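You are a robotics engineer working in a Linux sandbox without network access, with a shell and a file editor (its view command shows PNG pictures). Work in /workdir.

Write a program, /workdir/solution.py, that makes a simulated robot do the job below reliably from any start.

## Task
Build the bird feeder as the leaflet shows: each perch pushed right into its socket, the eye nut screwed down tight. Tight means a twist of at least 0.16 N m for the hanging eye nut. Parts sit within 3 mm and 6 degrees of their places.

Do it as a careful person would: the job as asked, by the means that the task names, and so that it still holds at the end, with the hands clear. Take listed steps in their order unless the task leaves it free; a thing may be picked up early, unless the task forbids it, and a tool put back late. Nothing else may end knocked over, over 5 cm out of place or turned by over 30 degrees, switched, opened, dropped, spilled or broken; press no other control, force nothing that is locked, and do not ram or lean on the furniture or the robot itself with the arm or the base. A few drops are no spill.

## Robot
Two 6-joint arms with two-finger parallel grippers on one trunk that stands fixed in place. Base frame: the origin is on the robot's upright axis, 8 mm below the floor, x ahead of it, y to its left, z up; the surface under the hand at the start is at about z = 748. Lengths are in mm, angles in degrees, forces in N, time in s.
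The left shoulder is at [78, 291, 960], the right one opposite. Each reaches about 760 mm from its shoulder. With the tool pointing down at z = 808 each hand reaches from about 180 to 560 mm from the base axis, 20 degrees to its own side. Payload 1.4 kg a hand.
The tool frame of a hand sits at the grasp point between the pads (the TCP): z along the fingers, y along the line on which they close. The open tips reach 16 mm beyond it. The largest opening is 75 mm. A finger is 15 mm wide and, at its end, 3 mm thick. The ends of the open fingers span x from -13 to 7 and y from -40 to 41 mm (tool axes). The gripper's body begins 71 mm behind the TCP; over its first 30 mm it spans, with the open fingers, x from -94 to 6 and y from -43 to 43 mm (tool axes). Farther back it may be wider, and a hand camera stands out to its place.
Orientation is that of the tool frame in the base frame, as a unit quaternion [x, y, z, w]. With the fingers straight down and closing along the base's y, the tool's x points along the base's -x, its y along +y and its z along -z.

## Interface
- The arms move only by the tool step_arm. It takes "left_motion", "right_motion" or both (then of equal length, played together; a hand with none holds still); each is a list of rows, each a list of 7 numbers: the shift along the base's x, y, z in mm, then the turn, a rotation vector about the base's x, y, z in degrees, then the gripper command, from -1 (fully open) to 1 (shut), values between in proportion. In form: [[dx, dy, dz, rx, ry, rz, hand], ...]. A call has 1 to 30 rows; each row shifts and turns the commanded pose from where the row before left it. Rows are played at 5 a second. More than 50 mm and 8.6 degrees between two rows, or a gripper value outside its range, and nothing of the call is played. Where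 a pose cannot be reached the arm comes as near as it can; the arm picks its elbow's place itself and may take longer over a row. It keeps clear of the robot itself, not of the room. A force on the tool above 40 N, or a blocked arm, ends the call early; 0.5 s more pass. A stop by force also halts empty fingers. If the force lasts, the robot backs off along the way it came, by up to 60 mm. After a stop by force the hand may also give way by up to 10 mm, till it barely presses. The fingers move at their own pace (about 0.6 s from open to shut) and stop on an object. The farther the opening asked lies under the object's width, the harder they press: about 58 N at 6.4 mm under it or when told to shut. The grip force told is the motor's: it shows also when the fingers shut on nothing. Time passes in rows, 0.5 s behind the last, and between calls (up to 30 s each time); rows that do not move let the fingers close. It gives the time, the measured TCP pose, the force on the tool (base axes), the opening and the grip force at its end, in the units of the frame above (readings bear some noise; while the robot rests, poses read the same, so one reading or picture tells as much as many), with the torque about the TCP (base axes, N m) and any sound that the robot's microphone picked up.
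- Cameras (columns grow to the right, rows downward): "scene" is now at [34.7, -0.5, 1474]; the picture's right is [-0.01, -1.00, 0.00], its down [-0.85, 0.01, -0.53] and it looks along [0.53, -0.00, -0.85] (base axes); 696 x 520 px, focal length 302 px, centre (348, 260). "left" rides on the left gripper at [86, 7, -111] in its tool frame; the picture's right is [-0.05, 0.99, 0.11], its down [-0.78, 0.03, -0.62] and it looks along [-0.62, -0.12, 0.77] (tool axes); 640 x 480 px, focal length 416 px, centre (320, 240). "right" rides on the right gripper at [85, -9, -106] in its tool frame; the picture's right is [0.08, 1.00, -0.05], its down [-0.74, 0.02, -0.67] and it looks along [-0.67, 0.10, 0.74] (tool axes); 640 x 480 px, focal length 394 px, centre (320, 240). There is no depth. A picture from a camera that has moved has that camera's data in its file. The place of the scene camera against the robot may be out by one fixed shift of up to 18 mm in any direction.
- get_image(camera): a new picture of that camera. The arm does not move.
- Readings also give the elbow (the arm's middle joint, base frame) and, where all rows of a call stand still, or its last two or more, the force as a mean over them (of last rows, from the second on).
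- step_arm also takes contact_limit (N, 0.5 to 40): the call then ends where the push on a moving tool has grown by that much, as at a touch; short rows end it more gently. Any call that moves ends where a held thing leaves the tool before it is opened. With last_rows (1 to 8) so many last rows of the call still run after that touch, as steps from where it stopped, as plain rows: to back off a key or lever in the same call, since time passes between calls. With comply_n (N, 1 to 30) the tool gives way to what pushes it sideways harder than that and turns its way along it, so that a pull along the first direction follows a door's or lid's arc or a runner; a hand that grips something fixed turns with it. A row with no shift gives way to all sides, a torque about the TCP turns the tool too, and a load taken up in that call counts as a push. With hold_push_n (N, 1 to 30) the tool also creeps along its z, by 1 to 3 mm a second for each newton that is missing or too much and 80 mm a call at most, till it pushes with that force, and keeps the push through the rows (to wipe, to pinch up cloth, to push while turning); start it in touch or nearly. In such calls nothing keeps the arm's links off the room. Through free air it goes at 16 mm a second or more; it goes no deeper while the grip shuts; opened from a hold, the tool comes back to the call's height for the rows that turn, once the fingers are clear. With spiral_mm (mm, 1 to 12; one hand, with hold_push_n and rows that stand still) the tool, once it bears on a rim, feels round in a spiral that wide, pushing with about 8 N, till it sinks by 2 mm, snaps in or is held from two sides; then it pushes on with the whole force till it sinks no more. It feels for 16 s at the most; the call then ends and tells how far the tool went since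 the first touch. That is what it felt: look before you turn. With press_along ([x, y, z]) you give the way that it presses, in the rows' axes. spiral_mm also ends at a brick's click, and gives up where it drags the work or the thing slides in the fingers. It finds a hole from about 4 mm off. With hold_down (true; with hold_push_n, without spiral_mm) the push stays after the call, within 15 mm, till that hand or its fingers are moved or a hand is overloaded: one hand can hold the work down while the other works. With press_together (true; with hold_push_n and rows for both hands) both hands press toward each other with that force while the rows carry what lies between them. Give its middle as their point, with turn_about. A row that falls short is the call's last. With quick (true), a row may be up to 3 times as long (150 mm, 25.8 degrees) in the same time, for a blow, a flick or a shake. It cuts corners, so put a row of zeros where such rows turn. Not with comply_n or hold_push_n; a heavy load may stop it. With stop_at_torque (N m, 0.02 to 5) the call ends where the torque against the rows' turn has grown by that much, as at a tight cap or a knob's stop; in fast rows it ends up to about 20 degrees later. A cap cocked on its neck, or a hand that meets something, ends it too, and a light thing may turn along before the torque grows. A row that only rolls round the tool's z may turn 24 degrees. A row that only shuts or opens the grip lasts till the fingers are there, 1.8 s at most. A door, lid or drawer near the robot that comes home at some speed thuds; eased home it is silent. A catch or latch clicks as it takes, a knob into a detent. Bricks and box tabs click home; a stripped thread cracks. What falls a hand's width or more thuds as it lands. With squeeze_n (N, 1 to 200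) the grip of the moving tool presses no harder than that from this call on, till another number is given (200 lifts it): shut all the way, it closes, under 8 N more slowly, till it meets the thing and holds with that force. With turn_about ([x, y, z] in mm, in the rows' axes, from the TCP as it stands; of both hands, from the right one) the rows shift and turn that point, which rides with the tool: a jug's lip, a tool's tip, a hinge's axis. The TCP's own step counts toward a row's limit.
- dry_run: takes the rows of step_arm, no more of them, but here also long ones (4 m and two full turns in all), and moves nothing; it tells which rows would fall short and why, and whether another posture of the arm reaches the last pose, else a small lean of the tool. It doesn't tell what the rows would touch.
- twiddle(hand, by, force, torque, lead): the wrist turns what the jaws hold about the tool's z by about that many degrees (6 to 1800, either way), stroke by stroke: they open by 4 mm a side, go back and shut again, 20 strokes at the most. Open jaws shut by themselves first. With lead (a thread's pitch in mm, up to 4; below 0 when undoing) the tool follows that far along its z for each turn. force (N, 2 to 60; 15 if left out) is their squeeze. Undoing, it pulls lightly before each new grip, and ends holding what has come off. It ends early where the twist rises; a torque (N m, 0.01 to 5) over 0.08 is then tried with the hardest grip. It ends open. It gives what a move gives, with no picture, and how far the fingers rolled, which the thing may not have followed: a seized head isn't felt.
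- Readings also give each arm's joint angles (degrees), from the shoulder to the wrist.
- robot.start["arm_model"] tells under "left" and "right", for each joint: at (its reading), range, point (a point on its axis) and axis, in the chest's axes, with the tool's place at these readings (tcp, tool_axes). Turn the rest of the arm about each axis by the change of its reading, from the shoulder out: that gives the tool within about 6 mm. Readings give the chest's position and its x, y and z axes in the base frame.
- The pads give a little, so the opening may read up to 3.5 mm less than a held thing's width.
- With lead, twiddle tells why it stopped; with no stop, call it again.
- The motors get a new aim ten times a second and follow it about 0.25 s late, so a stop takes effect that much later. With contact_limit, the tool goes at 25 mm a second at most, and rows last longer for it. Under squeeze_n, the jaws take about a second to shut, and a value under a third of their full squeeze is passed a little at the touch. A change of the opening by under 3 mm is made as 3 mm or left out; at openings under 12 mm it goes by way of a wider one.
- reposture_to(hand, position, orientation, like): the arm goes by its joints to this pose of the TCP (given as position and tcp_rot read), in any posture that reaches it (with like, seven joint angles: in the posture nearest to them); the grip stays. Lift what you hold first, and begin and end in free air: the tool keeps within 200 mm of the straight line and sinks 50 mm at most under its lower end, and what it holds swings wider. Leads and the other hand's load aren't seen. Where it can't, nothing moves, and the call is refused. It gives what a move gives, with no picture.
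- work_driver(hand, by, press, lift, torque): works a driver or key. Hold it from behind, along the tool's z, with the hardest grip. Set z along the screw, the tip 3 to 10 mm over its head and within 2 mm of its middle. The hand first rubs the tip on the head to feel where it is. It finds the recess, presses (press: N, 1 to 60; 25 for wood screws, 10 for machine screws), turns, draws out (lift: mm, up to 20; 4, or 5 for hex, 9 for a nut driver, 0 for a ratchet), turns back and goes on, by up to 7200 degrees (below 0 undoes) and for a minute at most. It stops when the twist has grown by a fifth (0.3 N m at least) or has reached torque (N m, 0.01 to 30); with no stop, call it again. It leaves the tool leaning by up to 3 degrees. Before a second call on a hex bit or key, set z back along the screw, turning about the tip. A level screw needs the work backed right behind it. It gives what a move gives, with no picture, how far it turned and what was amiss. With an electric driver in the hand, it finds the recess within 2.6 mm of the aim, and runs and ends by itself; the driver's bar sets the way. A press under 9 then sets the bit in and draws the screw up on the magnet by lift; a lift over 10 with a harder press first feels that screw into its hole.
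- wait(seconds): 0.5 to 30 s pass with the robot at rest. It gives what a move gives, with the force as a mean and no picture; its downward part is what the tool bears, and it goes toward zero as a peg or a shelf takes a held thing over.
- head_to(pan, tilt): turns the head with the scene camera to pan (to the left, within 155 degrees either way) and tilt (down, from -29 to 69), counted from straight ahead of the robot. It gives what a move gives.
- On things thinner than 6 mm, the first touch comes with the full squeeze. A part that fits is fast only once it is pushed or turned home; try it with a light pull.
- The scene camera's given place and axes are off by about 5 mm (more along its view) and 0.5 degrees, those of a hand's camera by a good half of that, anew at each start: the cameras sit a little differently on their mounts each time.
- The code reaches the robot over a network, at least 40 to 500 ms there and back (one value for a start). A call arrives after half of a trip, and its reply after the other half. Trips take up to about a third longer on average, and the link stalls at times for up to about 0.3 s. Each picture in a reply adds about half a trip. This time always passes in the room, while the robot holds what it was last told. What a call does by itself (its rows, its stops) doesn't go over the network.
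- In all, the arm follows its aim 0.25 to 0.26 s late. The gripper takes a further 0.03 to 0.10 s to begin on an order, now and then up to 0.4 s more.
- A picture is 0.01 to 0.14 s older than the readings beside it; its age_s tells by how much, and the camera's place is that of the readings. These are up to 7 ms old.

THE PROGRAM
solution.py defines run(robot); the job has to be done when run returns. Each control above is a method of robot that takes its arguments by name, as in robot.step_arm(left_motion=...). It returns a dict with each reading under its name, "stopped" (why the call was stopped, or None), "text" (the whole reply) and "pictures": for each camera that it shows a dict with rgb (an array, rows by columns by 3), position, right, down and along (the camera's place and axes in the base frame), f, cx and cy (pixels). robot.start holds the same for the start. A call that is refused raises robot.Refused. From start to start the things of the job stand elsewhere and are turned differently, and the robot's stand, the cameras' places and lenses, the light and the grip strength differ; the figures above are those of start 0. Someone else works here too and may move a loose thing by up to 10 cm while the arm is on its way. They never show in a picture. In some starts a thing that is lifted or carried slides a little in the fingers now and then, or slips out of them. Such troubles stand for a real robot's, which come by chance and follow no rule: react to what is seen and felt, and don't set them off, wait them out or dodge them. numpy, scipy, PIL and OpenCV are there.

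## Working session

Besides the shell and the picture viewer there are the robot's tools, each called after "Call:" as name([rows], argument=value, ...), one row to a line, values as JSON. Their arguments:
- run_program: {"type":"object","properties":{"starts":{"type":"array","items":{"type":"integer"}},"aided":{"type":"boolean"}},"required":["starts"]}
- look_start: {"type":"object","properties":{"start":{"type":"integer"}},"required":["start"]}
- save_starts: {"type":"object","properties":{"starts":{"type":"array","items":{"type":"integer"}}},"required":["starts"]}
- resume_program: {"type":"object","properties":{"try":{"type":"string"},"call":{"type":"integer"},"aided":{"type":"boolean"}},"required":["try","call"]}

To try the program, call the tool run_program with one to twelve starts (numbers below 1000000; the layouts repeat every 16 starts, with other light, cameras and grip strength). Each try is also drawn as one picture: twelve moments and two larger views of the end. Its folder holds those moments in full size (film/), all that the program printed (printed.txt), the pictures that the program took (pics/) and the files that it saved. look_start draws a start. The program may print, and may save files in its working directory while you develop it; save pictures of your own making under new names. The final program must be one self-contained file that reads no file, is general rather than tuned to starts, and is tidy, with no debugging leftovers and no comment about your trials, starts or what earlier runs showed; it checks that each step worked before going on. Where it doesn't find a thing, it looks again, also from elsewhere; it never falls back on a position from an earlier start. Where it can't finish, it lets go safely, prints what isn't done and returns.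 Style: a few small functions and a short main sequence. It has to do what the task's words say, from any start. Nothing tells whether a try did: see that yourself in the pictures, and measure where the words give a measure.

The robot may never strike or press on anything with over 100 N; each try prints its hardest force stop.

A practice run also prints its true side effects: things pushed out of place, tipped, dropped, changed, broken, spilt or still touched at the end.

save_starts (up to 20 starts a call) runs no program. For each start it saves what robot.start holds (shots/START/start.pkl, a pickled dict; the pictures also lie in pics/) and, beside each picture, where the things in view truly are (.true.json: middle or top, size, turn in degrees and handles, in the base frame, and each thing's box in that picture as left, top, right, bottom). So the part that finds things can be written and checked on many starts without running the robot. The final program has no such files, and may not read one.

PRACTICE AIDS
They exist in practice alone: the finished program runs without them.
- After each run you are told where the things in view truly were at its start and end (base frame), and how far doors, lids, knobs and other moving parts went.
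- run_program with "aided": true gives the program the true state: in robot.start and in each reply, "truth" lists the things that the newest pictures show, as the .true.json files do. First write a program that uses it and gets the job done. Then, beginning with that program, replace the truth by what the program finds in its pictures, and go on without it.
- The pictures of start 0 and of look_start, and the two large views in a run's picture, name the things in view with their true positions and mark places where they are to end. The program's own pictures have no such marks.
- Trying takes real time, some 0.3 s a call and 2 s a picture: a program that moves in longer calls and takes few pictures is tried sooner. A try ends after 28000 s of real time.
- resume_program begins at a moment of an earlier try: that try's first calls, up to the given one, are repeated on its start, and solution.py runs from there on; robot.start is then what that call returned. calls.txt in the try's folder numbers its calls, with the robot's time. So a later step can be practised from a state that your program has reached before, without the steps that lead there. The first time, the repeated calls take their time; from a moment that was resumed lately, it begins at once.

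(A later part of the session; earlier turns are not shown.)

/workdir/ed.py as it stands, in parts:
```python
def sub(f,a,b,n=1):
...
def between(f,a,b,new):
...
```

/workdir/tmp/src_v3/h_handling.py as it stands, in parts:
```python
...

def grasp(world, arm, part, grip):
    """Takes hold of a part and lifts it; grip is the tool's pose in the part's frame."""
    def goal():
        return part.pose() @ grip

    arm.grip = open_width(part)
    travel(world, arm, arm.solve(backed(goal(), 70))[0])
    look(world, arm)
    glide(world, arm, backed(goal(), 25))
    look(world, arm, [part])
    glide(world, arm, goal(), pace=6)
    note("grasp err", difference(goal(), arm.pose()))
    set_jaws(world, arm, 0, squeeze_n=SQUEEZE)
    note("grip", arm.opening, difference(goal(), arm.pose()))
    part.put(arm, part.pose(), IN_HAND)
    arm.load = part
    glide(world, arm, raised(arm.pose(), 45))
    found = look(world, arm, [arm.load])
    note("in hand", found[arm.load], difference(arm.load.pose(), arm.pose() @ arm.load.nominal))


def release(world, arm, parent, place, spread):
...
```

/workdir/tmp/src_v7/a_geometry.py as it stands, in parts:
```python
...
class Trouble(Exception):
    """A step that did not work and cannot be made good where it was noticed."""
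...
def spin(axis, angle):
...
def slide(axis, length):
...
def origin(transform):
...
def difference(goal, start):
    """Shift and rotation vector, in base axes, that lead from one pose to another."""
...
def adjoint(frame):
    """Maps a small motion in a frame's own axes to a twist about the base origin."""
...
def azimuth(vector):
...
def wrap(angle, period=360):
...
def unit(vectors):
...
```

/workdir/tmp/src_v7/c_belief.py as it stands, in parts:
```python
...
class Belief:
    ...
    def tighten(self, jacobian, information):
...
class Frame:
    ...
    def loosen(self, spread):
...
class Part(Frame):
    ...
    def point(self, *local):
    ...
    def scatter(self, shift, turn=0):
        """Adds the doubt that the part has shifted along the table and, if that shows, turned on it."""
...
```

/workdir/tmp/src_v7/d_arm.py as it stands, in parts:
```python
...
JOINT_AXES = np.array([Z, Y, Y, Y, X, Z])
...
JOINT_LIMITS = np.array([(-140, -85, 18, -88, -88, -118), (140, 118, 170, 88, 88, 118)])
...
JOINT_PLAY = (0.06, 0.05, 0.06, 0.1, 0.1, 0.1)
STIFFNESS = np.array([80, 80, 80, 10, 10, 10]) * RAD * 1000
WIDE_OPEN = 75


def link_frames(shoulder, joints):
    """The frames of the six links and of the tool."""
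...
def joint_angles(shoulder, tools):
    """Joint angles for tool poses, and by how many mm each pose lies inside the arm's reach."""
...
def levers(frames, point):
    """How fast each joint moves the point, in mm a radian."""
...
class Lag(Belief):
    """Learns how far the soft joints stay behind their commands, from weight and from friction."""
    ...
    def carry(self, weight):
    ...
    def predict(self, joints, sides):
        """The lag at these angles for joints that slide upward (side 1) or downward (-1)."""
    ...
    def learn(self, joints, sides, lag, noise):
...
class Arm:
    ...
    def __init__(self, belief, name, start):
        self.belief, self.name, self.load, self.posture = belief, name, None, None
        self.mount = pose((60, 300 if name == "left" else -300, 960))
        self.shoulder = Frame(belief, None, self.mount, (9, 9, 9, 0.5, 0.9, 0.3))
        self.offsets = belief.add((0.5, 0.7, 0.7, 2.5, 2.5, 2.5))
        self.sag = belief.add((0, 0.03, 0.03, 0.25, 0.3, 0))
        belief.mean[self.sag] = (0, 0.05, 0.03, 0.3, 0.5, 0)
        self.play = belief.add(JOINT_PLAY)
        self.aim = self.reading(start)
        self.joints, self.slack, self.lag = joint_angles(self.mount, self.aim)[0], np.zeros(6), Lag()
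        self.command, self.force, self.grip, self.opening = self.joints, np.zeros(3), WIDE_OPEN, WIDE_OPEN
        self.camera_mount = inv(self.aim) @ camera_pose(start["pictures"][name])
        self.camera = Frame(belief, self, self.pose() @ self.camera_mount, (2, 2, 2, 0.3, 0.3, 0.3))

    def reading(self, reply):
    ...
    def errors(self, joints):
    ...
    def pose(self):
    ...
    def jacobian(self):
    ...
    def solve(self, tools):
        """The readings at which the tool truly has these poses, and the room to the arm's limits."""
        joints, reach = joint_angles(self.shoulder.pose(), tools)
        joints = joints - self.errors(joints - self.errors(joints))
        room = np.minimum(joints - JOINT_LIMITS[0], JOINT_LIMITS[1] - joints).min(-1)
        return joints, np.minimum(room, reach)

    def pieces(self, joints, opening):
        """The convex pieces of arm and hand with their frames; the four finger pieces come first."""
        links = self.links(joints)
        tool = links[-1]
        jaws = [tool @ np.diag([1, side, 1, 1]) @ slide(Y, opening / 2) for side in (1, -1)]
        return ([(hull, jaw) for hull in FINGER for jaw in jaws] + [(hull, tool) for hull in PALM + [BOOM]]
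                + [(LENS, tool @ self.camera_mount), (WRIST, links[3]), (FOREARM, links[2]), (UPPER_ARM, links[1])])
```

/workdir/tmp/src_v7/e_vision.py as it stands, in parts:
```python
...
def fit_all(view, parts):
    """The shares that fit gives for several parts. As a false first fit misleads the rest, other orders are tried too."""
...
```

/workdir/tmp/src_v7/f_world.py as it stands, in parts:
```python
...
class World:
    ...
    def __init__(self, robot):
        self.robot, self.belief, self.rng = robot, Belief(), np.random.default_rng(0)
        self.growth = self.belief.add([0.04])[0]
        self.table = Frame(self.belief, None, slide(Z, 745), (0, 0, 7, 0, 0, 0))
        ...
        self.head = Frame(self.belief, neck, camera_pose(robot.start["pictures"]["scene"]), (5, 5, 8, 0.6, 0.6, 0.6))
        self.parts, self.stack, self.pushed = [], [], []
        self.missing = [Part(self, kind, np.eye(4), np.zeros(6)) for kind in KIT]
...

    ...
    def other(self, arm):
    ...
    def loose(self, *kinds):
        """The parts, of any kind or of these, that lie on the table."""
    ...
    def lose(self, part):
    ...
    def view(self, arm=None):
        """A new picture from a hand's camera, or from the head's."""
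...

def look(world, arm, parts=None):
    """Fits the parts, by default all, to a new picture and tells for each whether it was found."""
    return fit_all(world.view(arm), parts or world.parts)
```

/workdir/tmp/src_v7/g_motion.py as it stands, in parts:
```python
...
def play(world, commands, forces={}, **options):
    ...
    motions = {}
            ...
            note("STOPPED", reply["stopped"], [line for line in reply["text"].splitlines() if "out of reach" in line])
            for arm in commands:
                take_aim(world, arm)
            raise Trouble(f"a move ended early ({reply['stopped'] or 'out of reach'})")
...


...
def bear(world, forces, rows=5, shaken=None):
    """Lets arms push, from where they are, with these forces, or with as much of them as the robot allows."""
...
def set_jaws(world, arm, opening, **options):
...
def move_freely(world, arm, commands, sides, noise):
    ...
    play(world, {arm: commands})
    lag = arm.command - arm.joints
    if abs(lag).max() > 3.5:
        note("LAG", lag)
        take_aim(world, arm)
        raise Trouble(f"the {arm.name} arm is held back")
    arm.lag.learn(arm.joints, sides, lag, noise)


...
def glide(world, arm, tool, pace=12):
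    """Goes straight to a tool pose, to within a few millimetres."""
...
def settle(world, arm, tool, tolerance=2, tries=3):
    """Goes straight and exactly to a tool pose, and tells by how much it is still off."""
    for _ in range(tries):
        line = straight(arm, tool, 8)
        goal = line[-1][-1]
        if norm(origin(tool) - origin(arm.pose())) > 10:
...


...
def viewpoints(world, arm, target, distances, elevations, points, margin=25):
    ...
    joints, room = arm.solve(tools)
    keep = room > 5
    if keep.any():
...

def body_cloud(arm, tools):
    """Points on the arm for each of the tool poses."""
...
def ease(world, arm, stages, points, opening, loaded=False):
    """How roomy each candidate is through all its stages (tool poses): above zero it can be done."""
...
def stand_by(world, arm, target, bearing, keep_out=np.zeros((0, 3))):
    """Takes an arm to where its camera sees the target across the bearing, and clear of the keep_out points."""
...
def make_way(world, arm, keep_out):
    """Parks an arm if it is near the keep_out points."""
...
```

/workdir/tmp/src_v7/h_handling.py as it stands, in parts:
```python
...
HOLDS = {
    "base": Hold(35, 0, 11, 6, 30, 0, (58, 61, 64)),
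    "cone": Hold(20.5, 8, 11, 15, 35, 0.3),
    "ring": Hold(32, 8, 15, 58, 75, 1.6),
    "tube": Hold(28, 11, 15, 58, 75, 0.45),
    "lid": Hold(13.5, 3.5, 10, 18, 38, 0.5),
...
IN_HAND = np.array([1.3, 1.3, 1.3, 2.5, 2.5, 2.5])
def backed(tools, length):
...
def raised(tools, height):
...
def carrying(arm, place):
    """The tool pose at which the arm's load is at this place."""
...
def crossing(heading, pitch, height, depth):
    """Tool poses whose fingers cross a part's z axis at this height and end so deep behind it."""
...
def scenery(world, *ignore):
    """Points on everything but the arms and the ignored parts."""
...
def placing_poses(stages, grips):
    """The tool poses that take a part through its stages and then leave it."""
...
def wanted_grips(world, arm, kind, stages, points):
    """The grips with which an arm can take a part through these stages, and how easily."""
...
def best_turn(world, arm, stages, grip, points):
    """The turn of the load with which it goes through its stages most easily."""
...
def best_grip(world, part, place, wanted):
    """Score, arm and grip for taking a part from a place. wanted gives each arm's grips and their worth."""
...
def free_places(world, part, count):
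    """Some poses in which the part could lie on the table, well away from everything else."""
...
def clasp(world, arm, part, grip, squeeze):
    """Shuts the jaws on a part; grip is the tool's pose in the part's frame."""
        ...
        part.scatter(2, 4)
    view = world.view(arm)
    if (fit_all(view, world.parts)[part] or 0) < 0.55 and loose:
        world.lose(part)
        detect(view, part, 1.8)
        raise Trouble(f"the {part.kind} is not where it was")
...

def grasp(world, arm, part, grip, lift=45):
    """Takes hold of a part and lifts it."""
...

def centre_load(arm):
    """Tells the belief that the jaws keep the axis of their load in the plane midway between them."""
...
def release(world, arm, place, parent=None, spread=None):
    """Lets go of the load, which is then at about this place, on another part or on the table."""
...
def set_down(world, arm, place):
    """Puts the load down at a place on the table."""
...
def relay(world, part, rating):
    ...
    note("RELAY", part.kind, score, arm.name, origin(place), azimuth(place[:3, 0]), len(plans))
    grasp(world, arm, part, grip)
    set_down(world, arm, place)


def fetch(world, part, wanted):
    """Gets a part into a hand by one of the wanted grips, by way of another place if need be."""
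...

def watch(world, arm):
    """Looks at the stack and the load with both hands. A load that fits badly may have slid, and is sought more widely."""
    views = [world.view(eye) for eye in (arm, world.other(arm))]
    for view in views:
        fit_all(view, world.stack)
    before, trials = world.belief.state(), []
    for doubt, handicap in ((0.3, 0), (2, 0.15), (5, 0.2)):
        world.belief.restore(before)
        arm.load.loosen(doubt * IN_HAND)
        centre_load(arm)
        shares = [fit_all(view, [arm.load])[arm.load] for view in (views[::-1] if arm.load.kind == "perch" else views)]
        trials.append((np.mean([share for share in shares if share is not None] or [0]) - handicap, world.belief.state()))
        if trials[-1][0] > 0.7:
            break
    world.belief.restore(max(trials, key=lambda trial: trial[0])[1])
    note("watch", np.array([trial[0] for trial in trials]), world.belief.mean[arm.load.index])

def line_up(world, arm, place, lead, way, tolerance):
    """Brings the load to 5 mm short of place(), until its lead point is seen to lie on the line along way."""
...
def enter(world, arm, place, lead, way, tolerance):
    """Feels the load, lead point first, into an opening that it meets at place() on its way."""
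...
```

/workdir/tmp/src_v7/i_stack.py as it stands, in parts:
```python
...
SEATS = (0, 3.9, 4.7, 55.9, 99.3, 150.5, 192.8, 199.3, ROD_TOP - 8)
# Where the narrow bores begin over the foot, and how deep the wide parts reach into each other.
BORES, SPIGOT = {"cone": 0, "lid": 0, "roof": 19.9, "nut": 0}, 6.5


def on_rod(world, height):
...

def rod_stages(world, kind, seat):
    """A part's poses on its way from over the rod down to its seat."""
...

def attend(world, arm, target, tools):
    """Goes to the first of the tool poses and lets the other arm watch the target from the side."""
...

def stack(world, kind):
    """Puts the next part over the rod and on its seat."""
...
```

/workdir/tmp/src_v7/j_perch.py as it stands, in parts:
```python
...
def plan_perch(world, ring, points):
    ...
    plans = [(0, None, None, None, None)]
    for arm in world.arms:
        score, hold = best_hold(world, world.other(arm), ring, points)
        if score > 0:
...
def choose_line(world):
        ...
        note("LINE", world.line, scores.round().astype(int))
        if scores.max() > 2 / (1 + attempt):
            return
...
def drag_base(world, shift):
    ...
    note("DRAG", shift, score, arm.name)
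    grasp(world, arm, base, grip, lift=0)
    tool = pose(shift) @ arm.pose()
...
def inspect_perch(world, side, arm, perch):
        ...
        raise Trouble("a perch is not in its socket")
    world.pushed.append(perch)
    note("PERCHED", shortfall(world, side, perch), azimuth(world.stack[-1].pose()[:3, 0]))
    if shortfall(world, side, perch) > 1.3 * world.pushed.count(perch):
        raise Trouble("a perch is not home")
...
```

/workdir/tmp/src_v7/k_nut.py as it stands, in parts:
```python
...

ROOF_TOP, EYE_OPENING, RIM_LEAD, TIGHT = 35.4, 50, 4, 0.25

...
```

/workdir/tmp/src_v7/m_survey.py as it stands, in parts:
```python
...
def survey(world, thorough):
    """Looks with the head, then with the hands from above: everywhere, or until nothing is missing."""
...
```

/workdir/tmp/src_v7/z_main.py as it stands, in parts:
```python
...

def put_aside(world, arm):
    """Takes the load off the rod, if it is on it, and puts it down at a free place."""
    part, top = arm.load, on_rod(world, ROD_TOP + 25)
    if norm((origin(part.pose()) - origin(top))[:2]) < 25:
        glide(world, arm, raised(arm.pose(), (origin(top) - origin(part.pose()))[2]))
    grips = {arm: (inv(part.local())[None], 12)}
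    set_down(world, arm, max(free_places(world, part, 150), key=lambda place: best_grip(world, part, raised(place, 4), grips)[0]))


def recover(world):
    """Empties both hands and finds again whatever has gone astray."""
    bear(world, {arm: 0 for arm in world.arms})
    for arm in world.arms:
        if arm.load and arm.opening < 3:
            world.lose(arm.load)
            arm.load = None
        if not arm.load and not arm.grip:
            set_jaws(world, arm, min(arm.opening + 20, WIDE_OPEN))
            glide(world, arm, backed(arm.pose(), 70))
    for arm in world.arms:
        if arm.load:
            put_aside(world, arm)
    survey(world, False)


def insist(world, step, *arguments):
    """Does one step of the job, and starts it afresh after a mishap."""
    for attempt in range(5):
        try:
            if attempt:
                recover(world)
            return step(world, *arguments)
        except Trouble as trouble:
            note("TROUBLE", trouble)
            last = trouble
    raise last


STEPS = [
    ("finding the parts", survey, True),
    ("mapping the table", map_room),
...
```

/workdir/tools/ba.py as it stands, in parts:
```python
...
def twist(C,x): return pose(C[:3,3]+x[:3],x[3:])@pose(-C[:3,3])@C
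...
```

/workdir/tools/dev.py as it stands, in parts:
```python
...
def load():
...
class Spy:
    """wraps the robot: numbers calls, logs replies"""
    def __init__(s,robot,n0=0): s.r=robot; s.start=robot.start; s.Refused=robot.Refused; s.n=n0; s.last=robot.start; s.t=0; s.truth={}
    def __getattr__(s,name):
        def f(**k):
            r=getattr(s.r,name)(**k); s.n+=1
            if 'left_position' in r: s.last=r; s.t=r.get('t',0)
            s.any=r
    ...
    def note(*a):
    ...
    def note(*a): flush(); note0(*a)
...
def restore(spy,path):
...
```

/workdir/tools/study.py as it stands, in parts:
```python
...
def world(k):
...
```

```bash
cd /workdir
cat > tmp/e.py <<'E'
from ed import *
sub('d_arm.py','(9, 9, 9, 0.5, 0.9, 0.3))','(25, 25, 25, 0.5, 0.9, 0.3))')
sub('d_arm.py','''(2, 2, 2, 0.3, 0.3, 0.3))
''','''(2.5, 2.5, 3.5, 0.3, 0.3, 0.3))
        belief.tighten((inv(adjoint(self.pose())) @ self.jacobian())[:3], np.eye(3) / TCP_ERROR ** 2)
''')
sub('d_arm.py','WIDE_OPEN = 75\n','WIDE_OPEN, TCP_ERROR = 75, 6\n')
between('d_arm.py','''        joints, reach = joint_angles(self.shoulder.pose(), tools)''','''    def pieces(''','''        (joints, reach), (bare, bare_reach) = (joint_angles(shoulder, tools) for shoulder in (self.shoulder.pose(), self.mount))
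        joints = joints - self.errors(joints - self.errors(joints))
        rooms = [np.minimum(angles - JOINT_LIMITS[0], JOINT_LIMITS[1] - angles).min(-1) for angles in (joints, bare)]
        return joints, np.min([rooms[0], reach, rooms[1] + 2, bare_reach], 0)

''')
sub('g_motion.py','''            for arm in commands:
                take_aim''','''            for arm in world.arms:
                take_aim''')
sub('g_motion.py','''    lag = arm.command - arm.joints
    if abs(lag).max() > 3.5:
        note("LAG", lag)
''','''    miss = difference(*link_frames(arm.mount, np.array([arm.command - arm.lag.predict(arm.joints, sides), arm.joints]))[-1])
    if norm(miss[:3]) > 18 or norm(miss[3:]) > 4:
        note("LAG", miss)
''')
sub('g_motion.py','arm.lag.learn(arm.joints, sides, lag, noise)','arm.lag.learn(arm.joints, sides, arm.command - arm.joints, noise)')
sub('g_motion.py','''is still off."""
    for _ in range(tries):''','''is still off."""
    if arm.solve(tool)[1] < -2:
        raise Trouble(f"a place is out of the {arm.name} arm's reach")
    for _ in range(tries):''')
sub('g_motion.py','keep = room > 5','keep = room > 9')
sub('f_world.py','self.parts, self.stack, self.pushed = [], [], []','self.parts, self.stack, self.retries = [], [], 0')
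between('f_world.py','def look(',None,'''def look(world, arm, parts=None):
    """Fits the parts, by default all, to a new picture and tells for each whether it was found."""
    return fit_all(world.view(arm), parts or world.parts)


def seek(views, parts, unsettle, doubts):
    """Fits parts to pictures, more widely as long as they fit badly, and tells how well they fit."""
    belief, trials = views[0].world.belief, []
    before = belief.state()
    for doubt in doubts:
        belief.restore(before)
        unsettle(doubt)
        share = np.mean([share for view in views for share in fit_all(view, parts).values() if share is not None] or [0])
        trials.append((share - 0.12 - 0.03 * len(trials) if trials else max(share, 0.5), share, belief.state()))
        if trials[-1][0] > 0.7:
            break
    _, share, state = max(trials, key=lambda trial: trial[0])
    belief.restore(state)
    note("seek", parts[0].kind, np.array([trial[1] for trial in trials]), "WIDE" * (share != trials[0][1]))
    return share


def seek_stack(world, views, doubts=(0, 4, 12)):
    """Finds the feeder again, which may have been nudged, and tells how well it fits."""

    def unsettle(doubt):
        world.stack[0].scatter(doubt)
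        world.stack[0].loosen((0, 0, 0, 0, 0, doubt * (len(world.stack) > 2)))
        for arm in world.arms:
            world.belief.cov[arm.play, arm.play] += np.square(min(doubt, 6) * np.array(JOINT_PLAY))

    return seek(views, world.stack, unsettle, doubts)

''')
between('h_handling.py','def grasp(','def centre_load','''def grasp(world, arm, part, grip):
    """Takes hold of a part in order to move it."""
    tool = part.pose() @ grip
    make_way(world, world.other(arm), body_cloud(arm, [tool, backed(tool, 70), raised(tool, 45)]))
    clasp(world, arm, part, grip, 40 if part.kind == "perch" else 25)
    part.put(arm, part.pose(), IN_HAND)
    arm.load = part
    arm.lag.carry(HOLDS[part.kind].weight)
    centre_load(arm)


def lift(world, arm):
    """Draws the load out of a socket, up off the rod, or just clear of the table."""
    offset = origin(arm.load.pose()) - world.stack[0].point(0, 0, ROD_TOP + 25)
    if arm.load.kind == "perch" and norm(offset[:2]) < 95 and origin(arm.load.pose())[2] > world.level + 12:
        glide(world, arm, slide(unit(offset * (1, 1, 0)), 100 - norm(offset[:2])) @ arm.pose(), 4)
    if offset[2] < 0:
        glide(world, arm, raised(arm.pose(), -offset[2] if norm(offset[:2]) < 25 else 45))


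''')
sub('h_handling.py','''    grasp(world, arm, part, grip)
    set_down''','''    grasp(world, arm, part, grip)
    lift(world, arm)
    set_down''')
sub('h_handling.py','''            grasp(world, arm, part, grip)
            return''','''            grasp(world, arm, part, grip)
            lift(world, arm)
            return''')
between('h_handling.py','def watch(','def line_up','''def watch(world, arm):
    """Looks with both hands at the feeder, and at the load, which may have slid."""

    def unsettle(doubt):
        arm.load.loosen(doubt * IN_HAND)
        centre_load(arm)

    views = [world.view(eye) for eye in (arm, world.other(arm))]
    if not seek_stack(world, views):
        raise Trouble("the feeder is not where it was")
    seek(views[::-1] if arm.load.kind == "perch" else views, [arm.load], unsettle, (0.3, 2, 5))
    note("watch", world.belief.mean[arm.load.index])


''')
between('i_stack.py','def stack(',None,'''def station(world, arm, height, turn):
    """The load's pose at a height on the rod, provided that the hand can still take it all the way down."""
    lowest = carrying(arm, rod_stages(world, arm.load.kind)[-1] @ turn)
    if ease(world, arm, [lowest[None]], scenery(world, arm.load), arm.opening) < -0.5 - 1.5 * world.retries:
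        raise Trouble(f"the {arm.load.kind} has slid too far in the fingers")
    return on_rod(world, height) @ turn


def thread(world, part):
    """Fetches a part, takes it over the rod and sets it on the stack."""
    kind, seat, stages, points = part.kind, SEATS[len(world.stack)], rod_stages(world, part.kind), scenery(world, part)
    arm, grip = fetch(world, part, {arm: wanted_grips(world, arm, kind, stages, points) for arm in world.arms})
    turn = best_turn(world, arm, stages, grip, points)
    focus = origin(on_rod(world, ROD_TOP - 10 if kind in BORES else seat + 15))
    attend(world, arm, focus, placing_poses(rod_stages(world, kind), turn @ inv(part.local())))
    watch(world, arm)
    if kind not in BORES:
        glide(world, arm, carrying(arm, station(world, arm, seat + 45, turn)), 15)
        watch(world, arm)
    meeting = ROD_TOP - BORES[kind] if kind in BORES else seat + SPIGOT
    enter(world, arm, lambda: station(world, arm, meeting, turn), BORES.get(kind, 0) * Z, -Z, 1.2)
    if kind != "nut":
        if kind in BORES:
            glide(world, arm, carrying(arm, station(world, arm, seat + 10, turn)), 15)
        glide(world, arm, carrying(arm, station(world, arm, seat - 2, turn)), 3)
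        bear(world, {arm: -2 * Z}, 3)
        note("seat", difference(part.pose(), on_rod(world, seat) @ turn))
    release(world, arm, on_rod(world, seat) @ turn, world.stack[0], ON_ROD)
    world.stack[0].scatter(1)


def accept(world, part):
    """Looks whether a part on the rod is on its seat, and if so counts it to the stack."""
    seat, views = SEATS[len(world.stack)], [world.view(eye) for eye in world.arms]
    seek_stack(world, views)
    if not seek(views, [part], lambda doubt: part.loosen(doubt * ON_ROD), (0, 3, 8)):
        world.lose(part)
        raise Trouble(f"the {part.kind} is not on the rod")
    local = inv(on_rod(world, seat)) @ part.pose()
    excess, lean, yaw = local[2, 3] - 4 * (part.kind == "nut"), np.arccos(min(local[2, 2], 1)) / RAD, azimuth(local[:3, 0])
    note("PLACED", part.kind, origin(local), lean, yaw)
    if excess > 2 + 0.4 * world.retries or lean > 4 + world.retries or part.kind == "ring" and abs(wrap(yaw, 180)) > 7:
        return False
    part.put(world.stack[0], raised(on_rod(world, seat), local[2, 3]) @ spin(Z, yaw), (0.6, 0.6, 0.5, 0.2, 0.2, 2))
    world.stack.append(part)
    return True


def stack(world, kind):
    """Adds the next part to the stack. One that was left on the rod in a mishap is looked at first."""
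    base = world.stack[0]
    begun = [part for part in world.parts if part.parent is base and part not in world.stack]
    part = min(begun or world.loose(kind), key=lambda part: norm(origin(part.pose()) - origin(base.pose())))
    if begun:
        for arm in world.arms:
            stand_by(world, arm, part.point(0, 0, 15), 0)
        if accept(world, part):
            return
    thread(world, part)
    if not accept(world, part):
        raise Trouble(f"the {kind} is not on its seat")

''')
between('i_stack.py','def rod_stages(','def attend','''def rod_stages(world, kind):
    """The next part's poses on its way from over the rod down to where it is let go."""
    heights = np.linspace(ROD_TOP + 28 - BORES.get(kind, 0), SEATS[len(world.stack)] + 4 * (kind == "nut"), 4)
    return [on_rod(world, height) for height in heights]


''')
sub('i_stack.py','"nut": 0}, 6.5\n','"nut": 0}, 6.5\nON_ROD = np.array([0.5, 0.5, 3, 2, 2, 3])\n')
sub('j_perch.py',', lift=0)',')',0)
sub('j_perch.py','    world.pushed.append(perch)\n','')
sub('j_perch.py','1.3 * world.pushed.count(perch)','1.3 + 0.6 * world.retries')
sub('j_perch.py','        if scores.max() > 2 / (1 + attempt):','        if scores.max() > 2 / (1 + attempt) and plan_strokes(world, origin(on_rod(world, SEATS[-1])))[0] > 4:')
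between('k_nut.py','ROOF_TOP, EYE',None,'''ROOF_TOP, EYE_OPENING, STROKE, NUT_PRESS, TIGHT = 35.4, 50, 102, 17, 0.16


def on_eye(foot, heading):
    """Tool poses that have the eye of a nut with this foot between the jaws."""
    return pose(foot) @ crossing(heading, 76, 30, 13)


def plan_strokes(world, foot):
    """Score, arm and first heading for the easiest clockwise stroke."""
    headings, plans = np.arange(-180, 180, 6), []
    for arm in world.arms:
        stages = placing_poses([np.eye(4)], on_eye(foot, headings))
        scores = ease(world, arm, stages, scenery(world, *world.stack[len(SEATS) - 1:]), EYE_OPENING)
        scores = np.min([np.roll(scores, shift) for shift in range(STROKE // 6 + 1)], 0)
        plans.append((scores.max(), arm, headings[scores.argmax()]))
    note("STROKES", np.array([plan[::2] for plan in plans]).ravel())
    return max(plans, key=lambda plan: plan[0])


def is_tight(twists):
    """Whether the last readings exceed the twist asked for beyond doubt; the early ones show the joints' friction."""
    excess = np.array(twists) - np.clip(np.median(twists[:max(len(twists) - 8, 4)]), 0.05, 0.14)
    return excess[-8:].sum() > 8 * TIGHT or excess[-3:].sum() > 3 * (TIGHT + 0.13)


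def firm_stroke(world, arm, start, end, twists):
    """Turns in short steps and reads the twist after each. The push keeps the base from turning along."""
    width = arm.opening
    bear(world, {arm: -NUT_PRESS * Z})
    for heading in np.linspace(start, end, int((start - end) / 7) + 2)[1:]:
        reply = glide(world, arm, on_eye(origin(world.stack[-1].pose()), heading))
        twists.append(arm.twist(reply))
        note("twist", heading, twists[-1], arm.opening, reply[arm.name + "_torque"][2], np.array(reply[arm.name + "_contact_force"]))
        if is_tight(twists) or arm.opening < width - 1.5:
            break
    bear(world, {arm: 0})


def stroke(world, arm, first, twists):
    """Turns the eye by one stroke, gripping its faces or else its rim; with twists, firmly.

    The jaws come at the rim a little late, so that it can only slip forward."""
    nut = world.stack[-1]
    behind = (first - azimuth(nut.pose()[:3, 0])) % 180
    start = first - behind * (behind < 80)
    settle(world, arm, on_eye(origin(nut.pose()), start))
    set_jaws(world, arm, 0, squeeze_n=20 if twists is None else 200)
    note("STROKE", behind, arm.opening)
    if arm.opening < 3:
        raise Trouble("the jaws missed the eye")
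    if twists is None:
        bear(world, {arm: -1.5 * Z}, 1)
        glide(world, arm, on_eye(origin(nut.pose()), first - STROKE))
        bear(world, {arm: 0}, 1)
    else:
        firm_stroke(world, arm, start, first - STROKE, twists)
    yaw = azimuth(arm.pose()[:3, 2]) - STROKE * (arm.opening > 15)
    nut.put(world.stack[0], pose(nut.point(0, 0, -0.25), yaw * Z), (0.3, 0.3, 0.5, 0.2, 0.2, 2))
    set_jaws(world, arm, EYE_OPENING)


def nut_gap(world):
    """Measures how far the nut stands over the roof."""
    base, roof, nut = world.stack[0], *world.stack[-2:]
    if not seek([world.view(eye) for eye in world.arms], [roof, nut], base.scatter, (1, 8)):
        raise Trouble("the nut is not where it was")
    note("gap", nut.point(0, 0, 0)[2] - roof.point(0, 0, ROOF_TOP)[2])
    return nut.point(0, 0, 0)[2] - roof.point(0, 0, ROOF_TOP)[2]


def screw_down(world):
    """Runs the nut down in light strokes and tightens it in firm ones."""
    foot = origin(world.stack[-1].pose())
    score, arm, first = plan_strokes(world, foot)
    if score <= 0:
        raise Trouble("the nut is out of reach")
    arm.grip, twists = EYE_OPENING, []
    attend(world, arm, foot, [backed(on_eye(foot, first - 30), 70), *on_eye(foot, first - STROKE * np.array([0, 1, 0.5]))])
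    for _ in range(18):
        if nut_gap(world) < 1.3:
            break
        stroke(world, arm, first, None)
    for _ in range(9):
        stroke(world, arm, first, twists)
        if nut_gap(world) < 1.6 and is_tight(twists):
            return glide(world, arm, backed(arm.pose(), 70))
    raise Trouble("the nut does not get tight")

''')
sub('d_arm.py','''    def pieces(''','''    def twist(self, reply):
        """The torque on the tool about the upright. The robot reckons it with the joints as read, not as they are."""
        read, true = (np.c_[levers(links, origin(links[-1])) / 1000, [link[:3, :3] @ axis for link, axis in zip(links, JOINT_AXES)]]
                      for links in (link_frames(self.mount, self.joints), self.links(self.joints)))
        return np.linalg.solve(true, read @ np.r_[reply[self.name + "_contact_force"], reply[self.name + "_torque"]])[5]

    def pieces(''')
between('z_main.py','def put_aside','STEPS','''def put_aside(world, arm):
    """Puts the load down at a free place."""
    part, grips = arm.load, {arm: (inv(arm.load.local())[None], 12)}
    set_down(world, arm, max(free_places(world, part, 150), key=lambda place: best_grip(world, part, raised(place, 4), grips)[0]))


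def free_hands(world):
    """Takes both hands off the feeder. A load that has slipped out is missing, or else has fallen down the rod."""
    bear(world, {arm: 0 for arm in world.arms})
    for arm in sorted(world.arms, key=lambda arm: not arm.load):
        part, arm.lag = arm.load, Lag()
        if part in world.stack:
            release(world, arm, pose(np.r_[origin(part.pose())[:2], world.level]))
        elif part and arm.opening > 3:
            lift(world, arm)
        elif part:
            arm.load, seat = None, on_rod(world, SEATS[len(world.stack)])
            if norm((origin(part.pose()) - origin(seat))[:2]) > 25 or part.kind == "perch":
                world.lose(part)
            part.put(world.stack[0], pose(origin(seat), azimuth(part.pose()[:3, 0]) * Z), ON_ROD)
        if not arm.load and not arm.grip:
            set_jaws(world, arm, min(arm.opening + 30, WIDE_OPEN))
            glide(world, arm, backed(arm.pose(), 70))


def recover(world):
    """Finds again whatever has gone astray, and empties both hands."""
    free_hands(world)
    survey(world, False)
    for arm in world.arms:
        if arm.load:
            put_aside(world, arm)


def insist(world, step, *arguments):
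    """Does one step of the job, and starts it afresh after a mishap."""
    for world.retries in range(6):
        try:
            if world.retries:
                recover(world)
            return step(world, *arguments)
        except Trouble as trouble:
            note("TROUBLE", trouble)
            last = trouble
    raise last


''')
sub('m_survey.py','''    view = world.view(arm)
    shares''','''    view = world.view(arm)
    if world.stack:
        seek_stack(world, [view], (0, 12, 50))
    shares''')
sub('./tools/dev.py','''            r=getattr(s.r,name)(**k); s.n+=1
''','''            import time
            if time.time()-s.w0>s.cap: raise SystemError('dev cap')
            r=getattr(s.r,name)(**k); s.n+=1
''')
sub('./tools/dev.py','s.t=0; s.truth={}','s.t=0; s.truth={}; s.w0=__import__("time").time(); s.cap=6000')
E
PYTHONPATH=$PYTHONPATH:/workdir python tmp/e.py && cat tools/aid.py && tail -3 src/k_nut.py src/i_stack.py src/f_world.py | cat -A | cut -c1-60
```

```text
"""truth-based stand-in for scan; used by the mock only"""
def truth_pose(w,t):
    k=dev.KIND[t['name']]; c=np.array(t['centre'],float); s=w.scale
    if k=='perch': return pose(c,(0,0,t['yaw']))
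    if k=='nut': return pose(c,(0,0,t['yaw']))@spin(X,106)@slide(Z,-22*s)
    return pose([*c[:2],t['foot_top_z'][0]],(0,0,t['yaw']))
def scan(w,arm,standard):
    th=w.robot.r.th; w.grain=spin(Z,wrap([t for t in th if t['name']=='perch rest'][0]['yaw'],90)+90)[:3,0]
    for part in list(w.missing):
        for t in th:
            if dev.KIND.get(t['name'])!=part.kind: continue
            T=truth_pose(w,t)
            if any(p.kind==part.kind and norm(origin(p.pose())-origin(T))<22 for p in w.parts): continue
            part.lay(T,1); w.missing.remove(part); w.parts.append(part); breaktail: option used in invalid context -- 3
```

```bash
cd /workdir && ls && wc -l src/*.py && cat solution.py && cat exp.py && cat tools/mall.sh
```

```text
ed.py
exp.py
pics
runs
shots
solution.py
src
start0
tmp
tools
   106 src/a_geometry.py
   129 src/b_shapes.py
    96 src/c_belief.py
   161 src/d_arm.py
   194 src/e_vision.py
    91 src/f_world.py
   283 src/g_motion.py
   308 src/h_handling.py
    89 src/i_stack.py
   208 src/j_perch.py
    91 src/k_nut.py
   182 src/l_detect.py
    59 src/m_survey.py
    68 src/z_main.py
  2065 total
import os; os.environ.setdefault("OMP_NUM_THREADS","1"); os.environ.setdefault("OPENBLAS_NUM_THREADS","1")
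import sys; sys.dont_write_bytecode=True; sys.path.insert(0,'/workdir/tools')
def run(robot):
    import dev; S=dev.load(); ns=S.__dict__; ns['dev']=dev
    exec(compile(open('/workdir/exp.py').read(),'/workdir/exp.py','exec'),ns)
    try: ns['experiment'](dev.rig(S,robot))
    except Exception:
        import traceback; S.note(traceback.format_exc()); print(traceback.format_exc().splitlines()[-1])
def experiment(robot):
    w=World(robot)
    for name,step,*a in STEPS:
        note('STEP',name); insist(w,step,*a); dev.checkpoint(w,name.replace(' ','_'))
    for arm in w.arms: hover(w,arm)
    for arm in w.arms+[None]: w.view(arm)
    note('DONE'); print('DONE')
#!/bin/bash
# runs the mock on the given starts and prints one line each
export OMP_NUM_THREADS=1 OPENBLAS_NUM_THREADS=1
cd /workdir; echo "$@" | tr ' ' '\n' | xargs -P2 -I{} sh -c 'python tools/mock.py {} > tmp/mock_{}.txt 2>&1'
for k in "$@"; do f=tmp/mock/$k/notes.txt
echo "$k: $(grep LINE $f | tail -1 | cut -d' ' -f5- | tr -s ' ') R:$(grep RELAY $f | cut -d' ' -f5 | tr '\n' ' ')$(grep -c DRAG $f) $(grep -E 'STEP|DONE' $f | tail -1) $(tail -1 tmp/mock_$k.txt | cut -c1-80)"; rm tmp/mock_$k.txt; done
```

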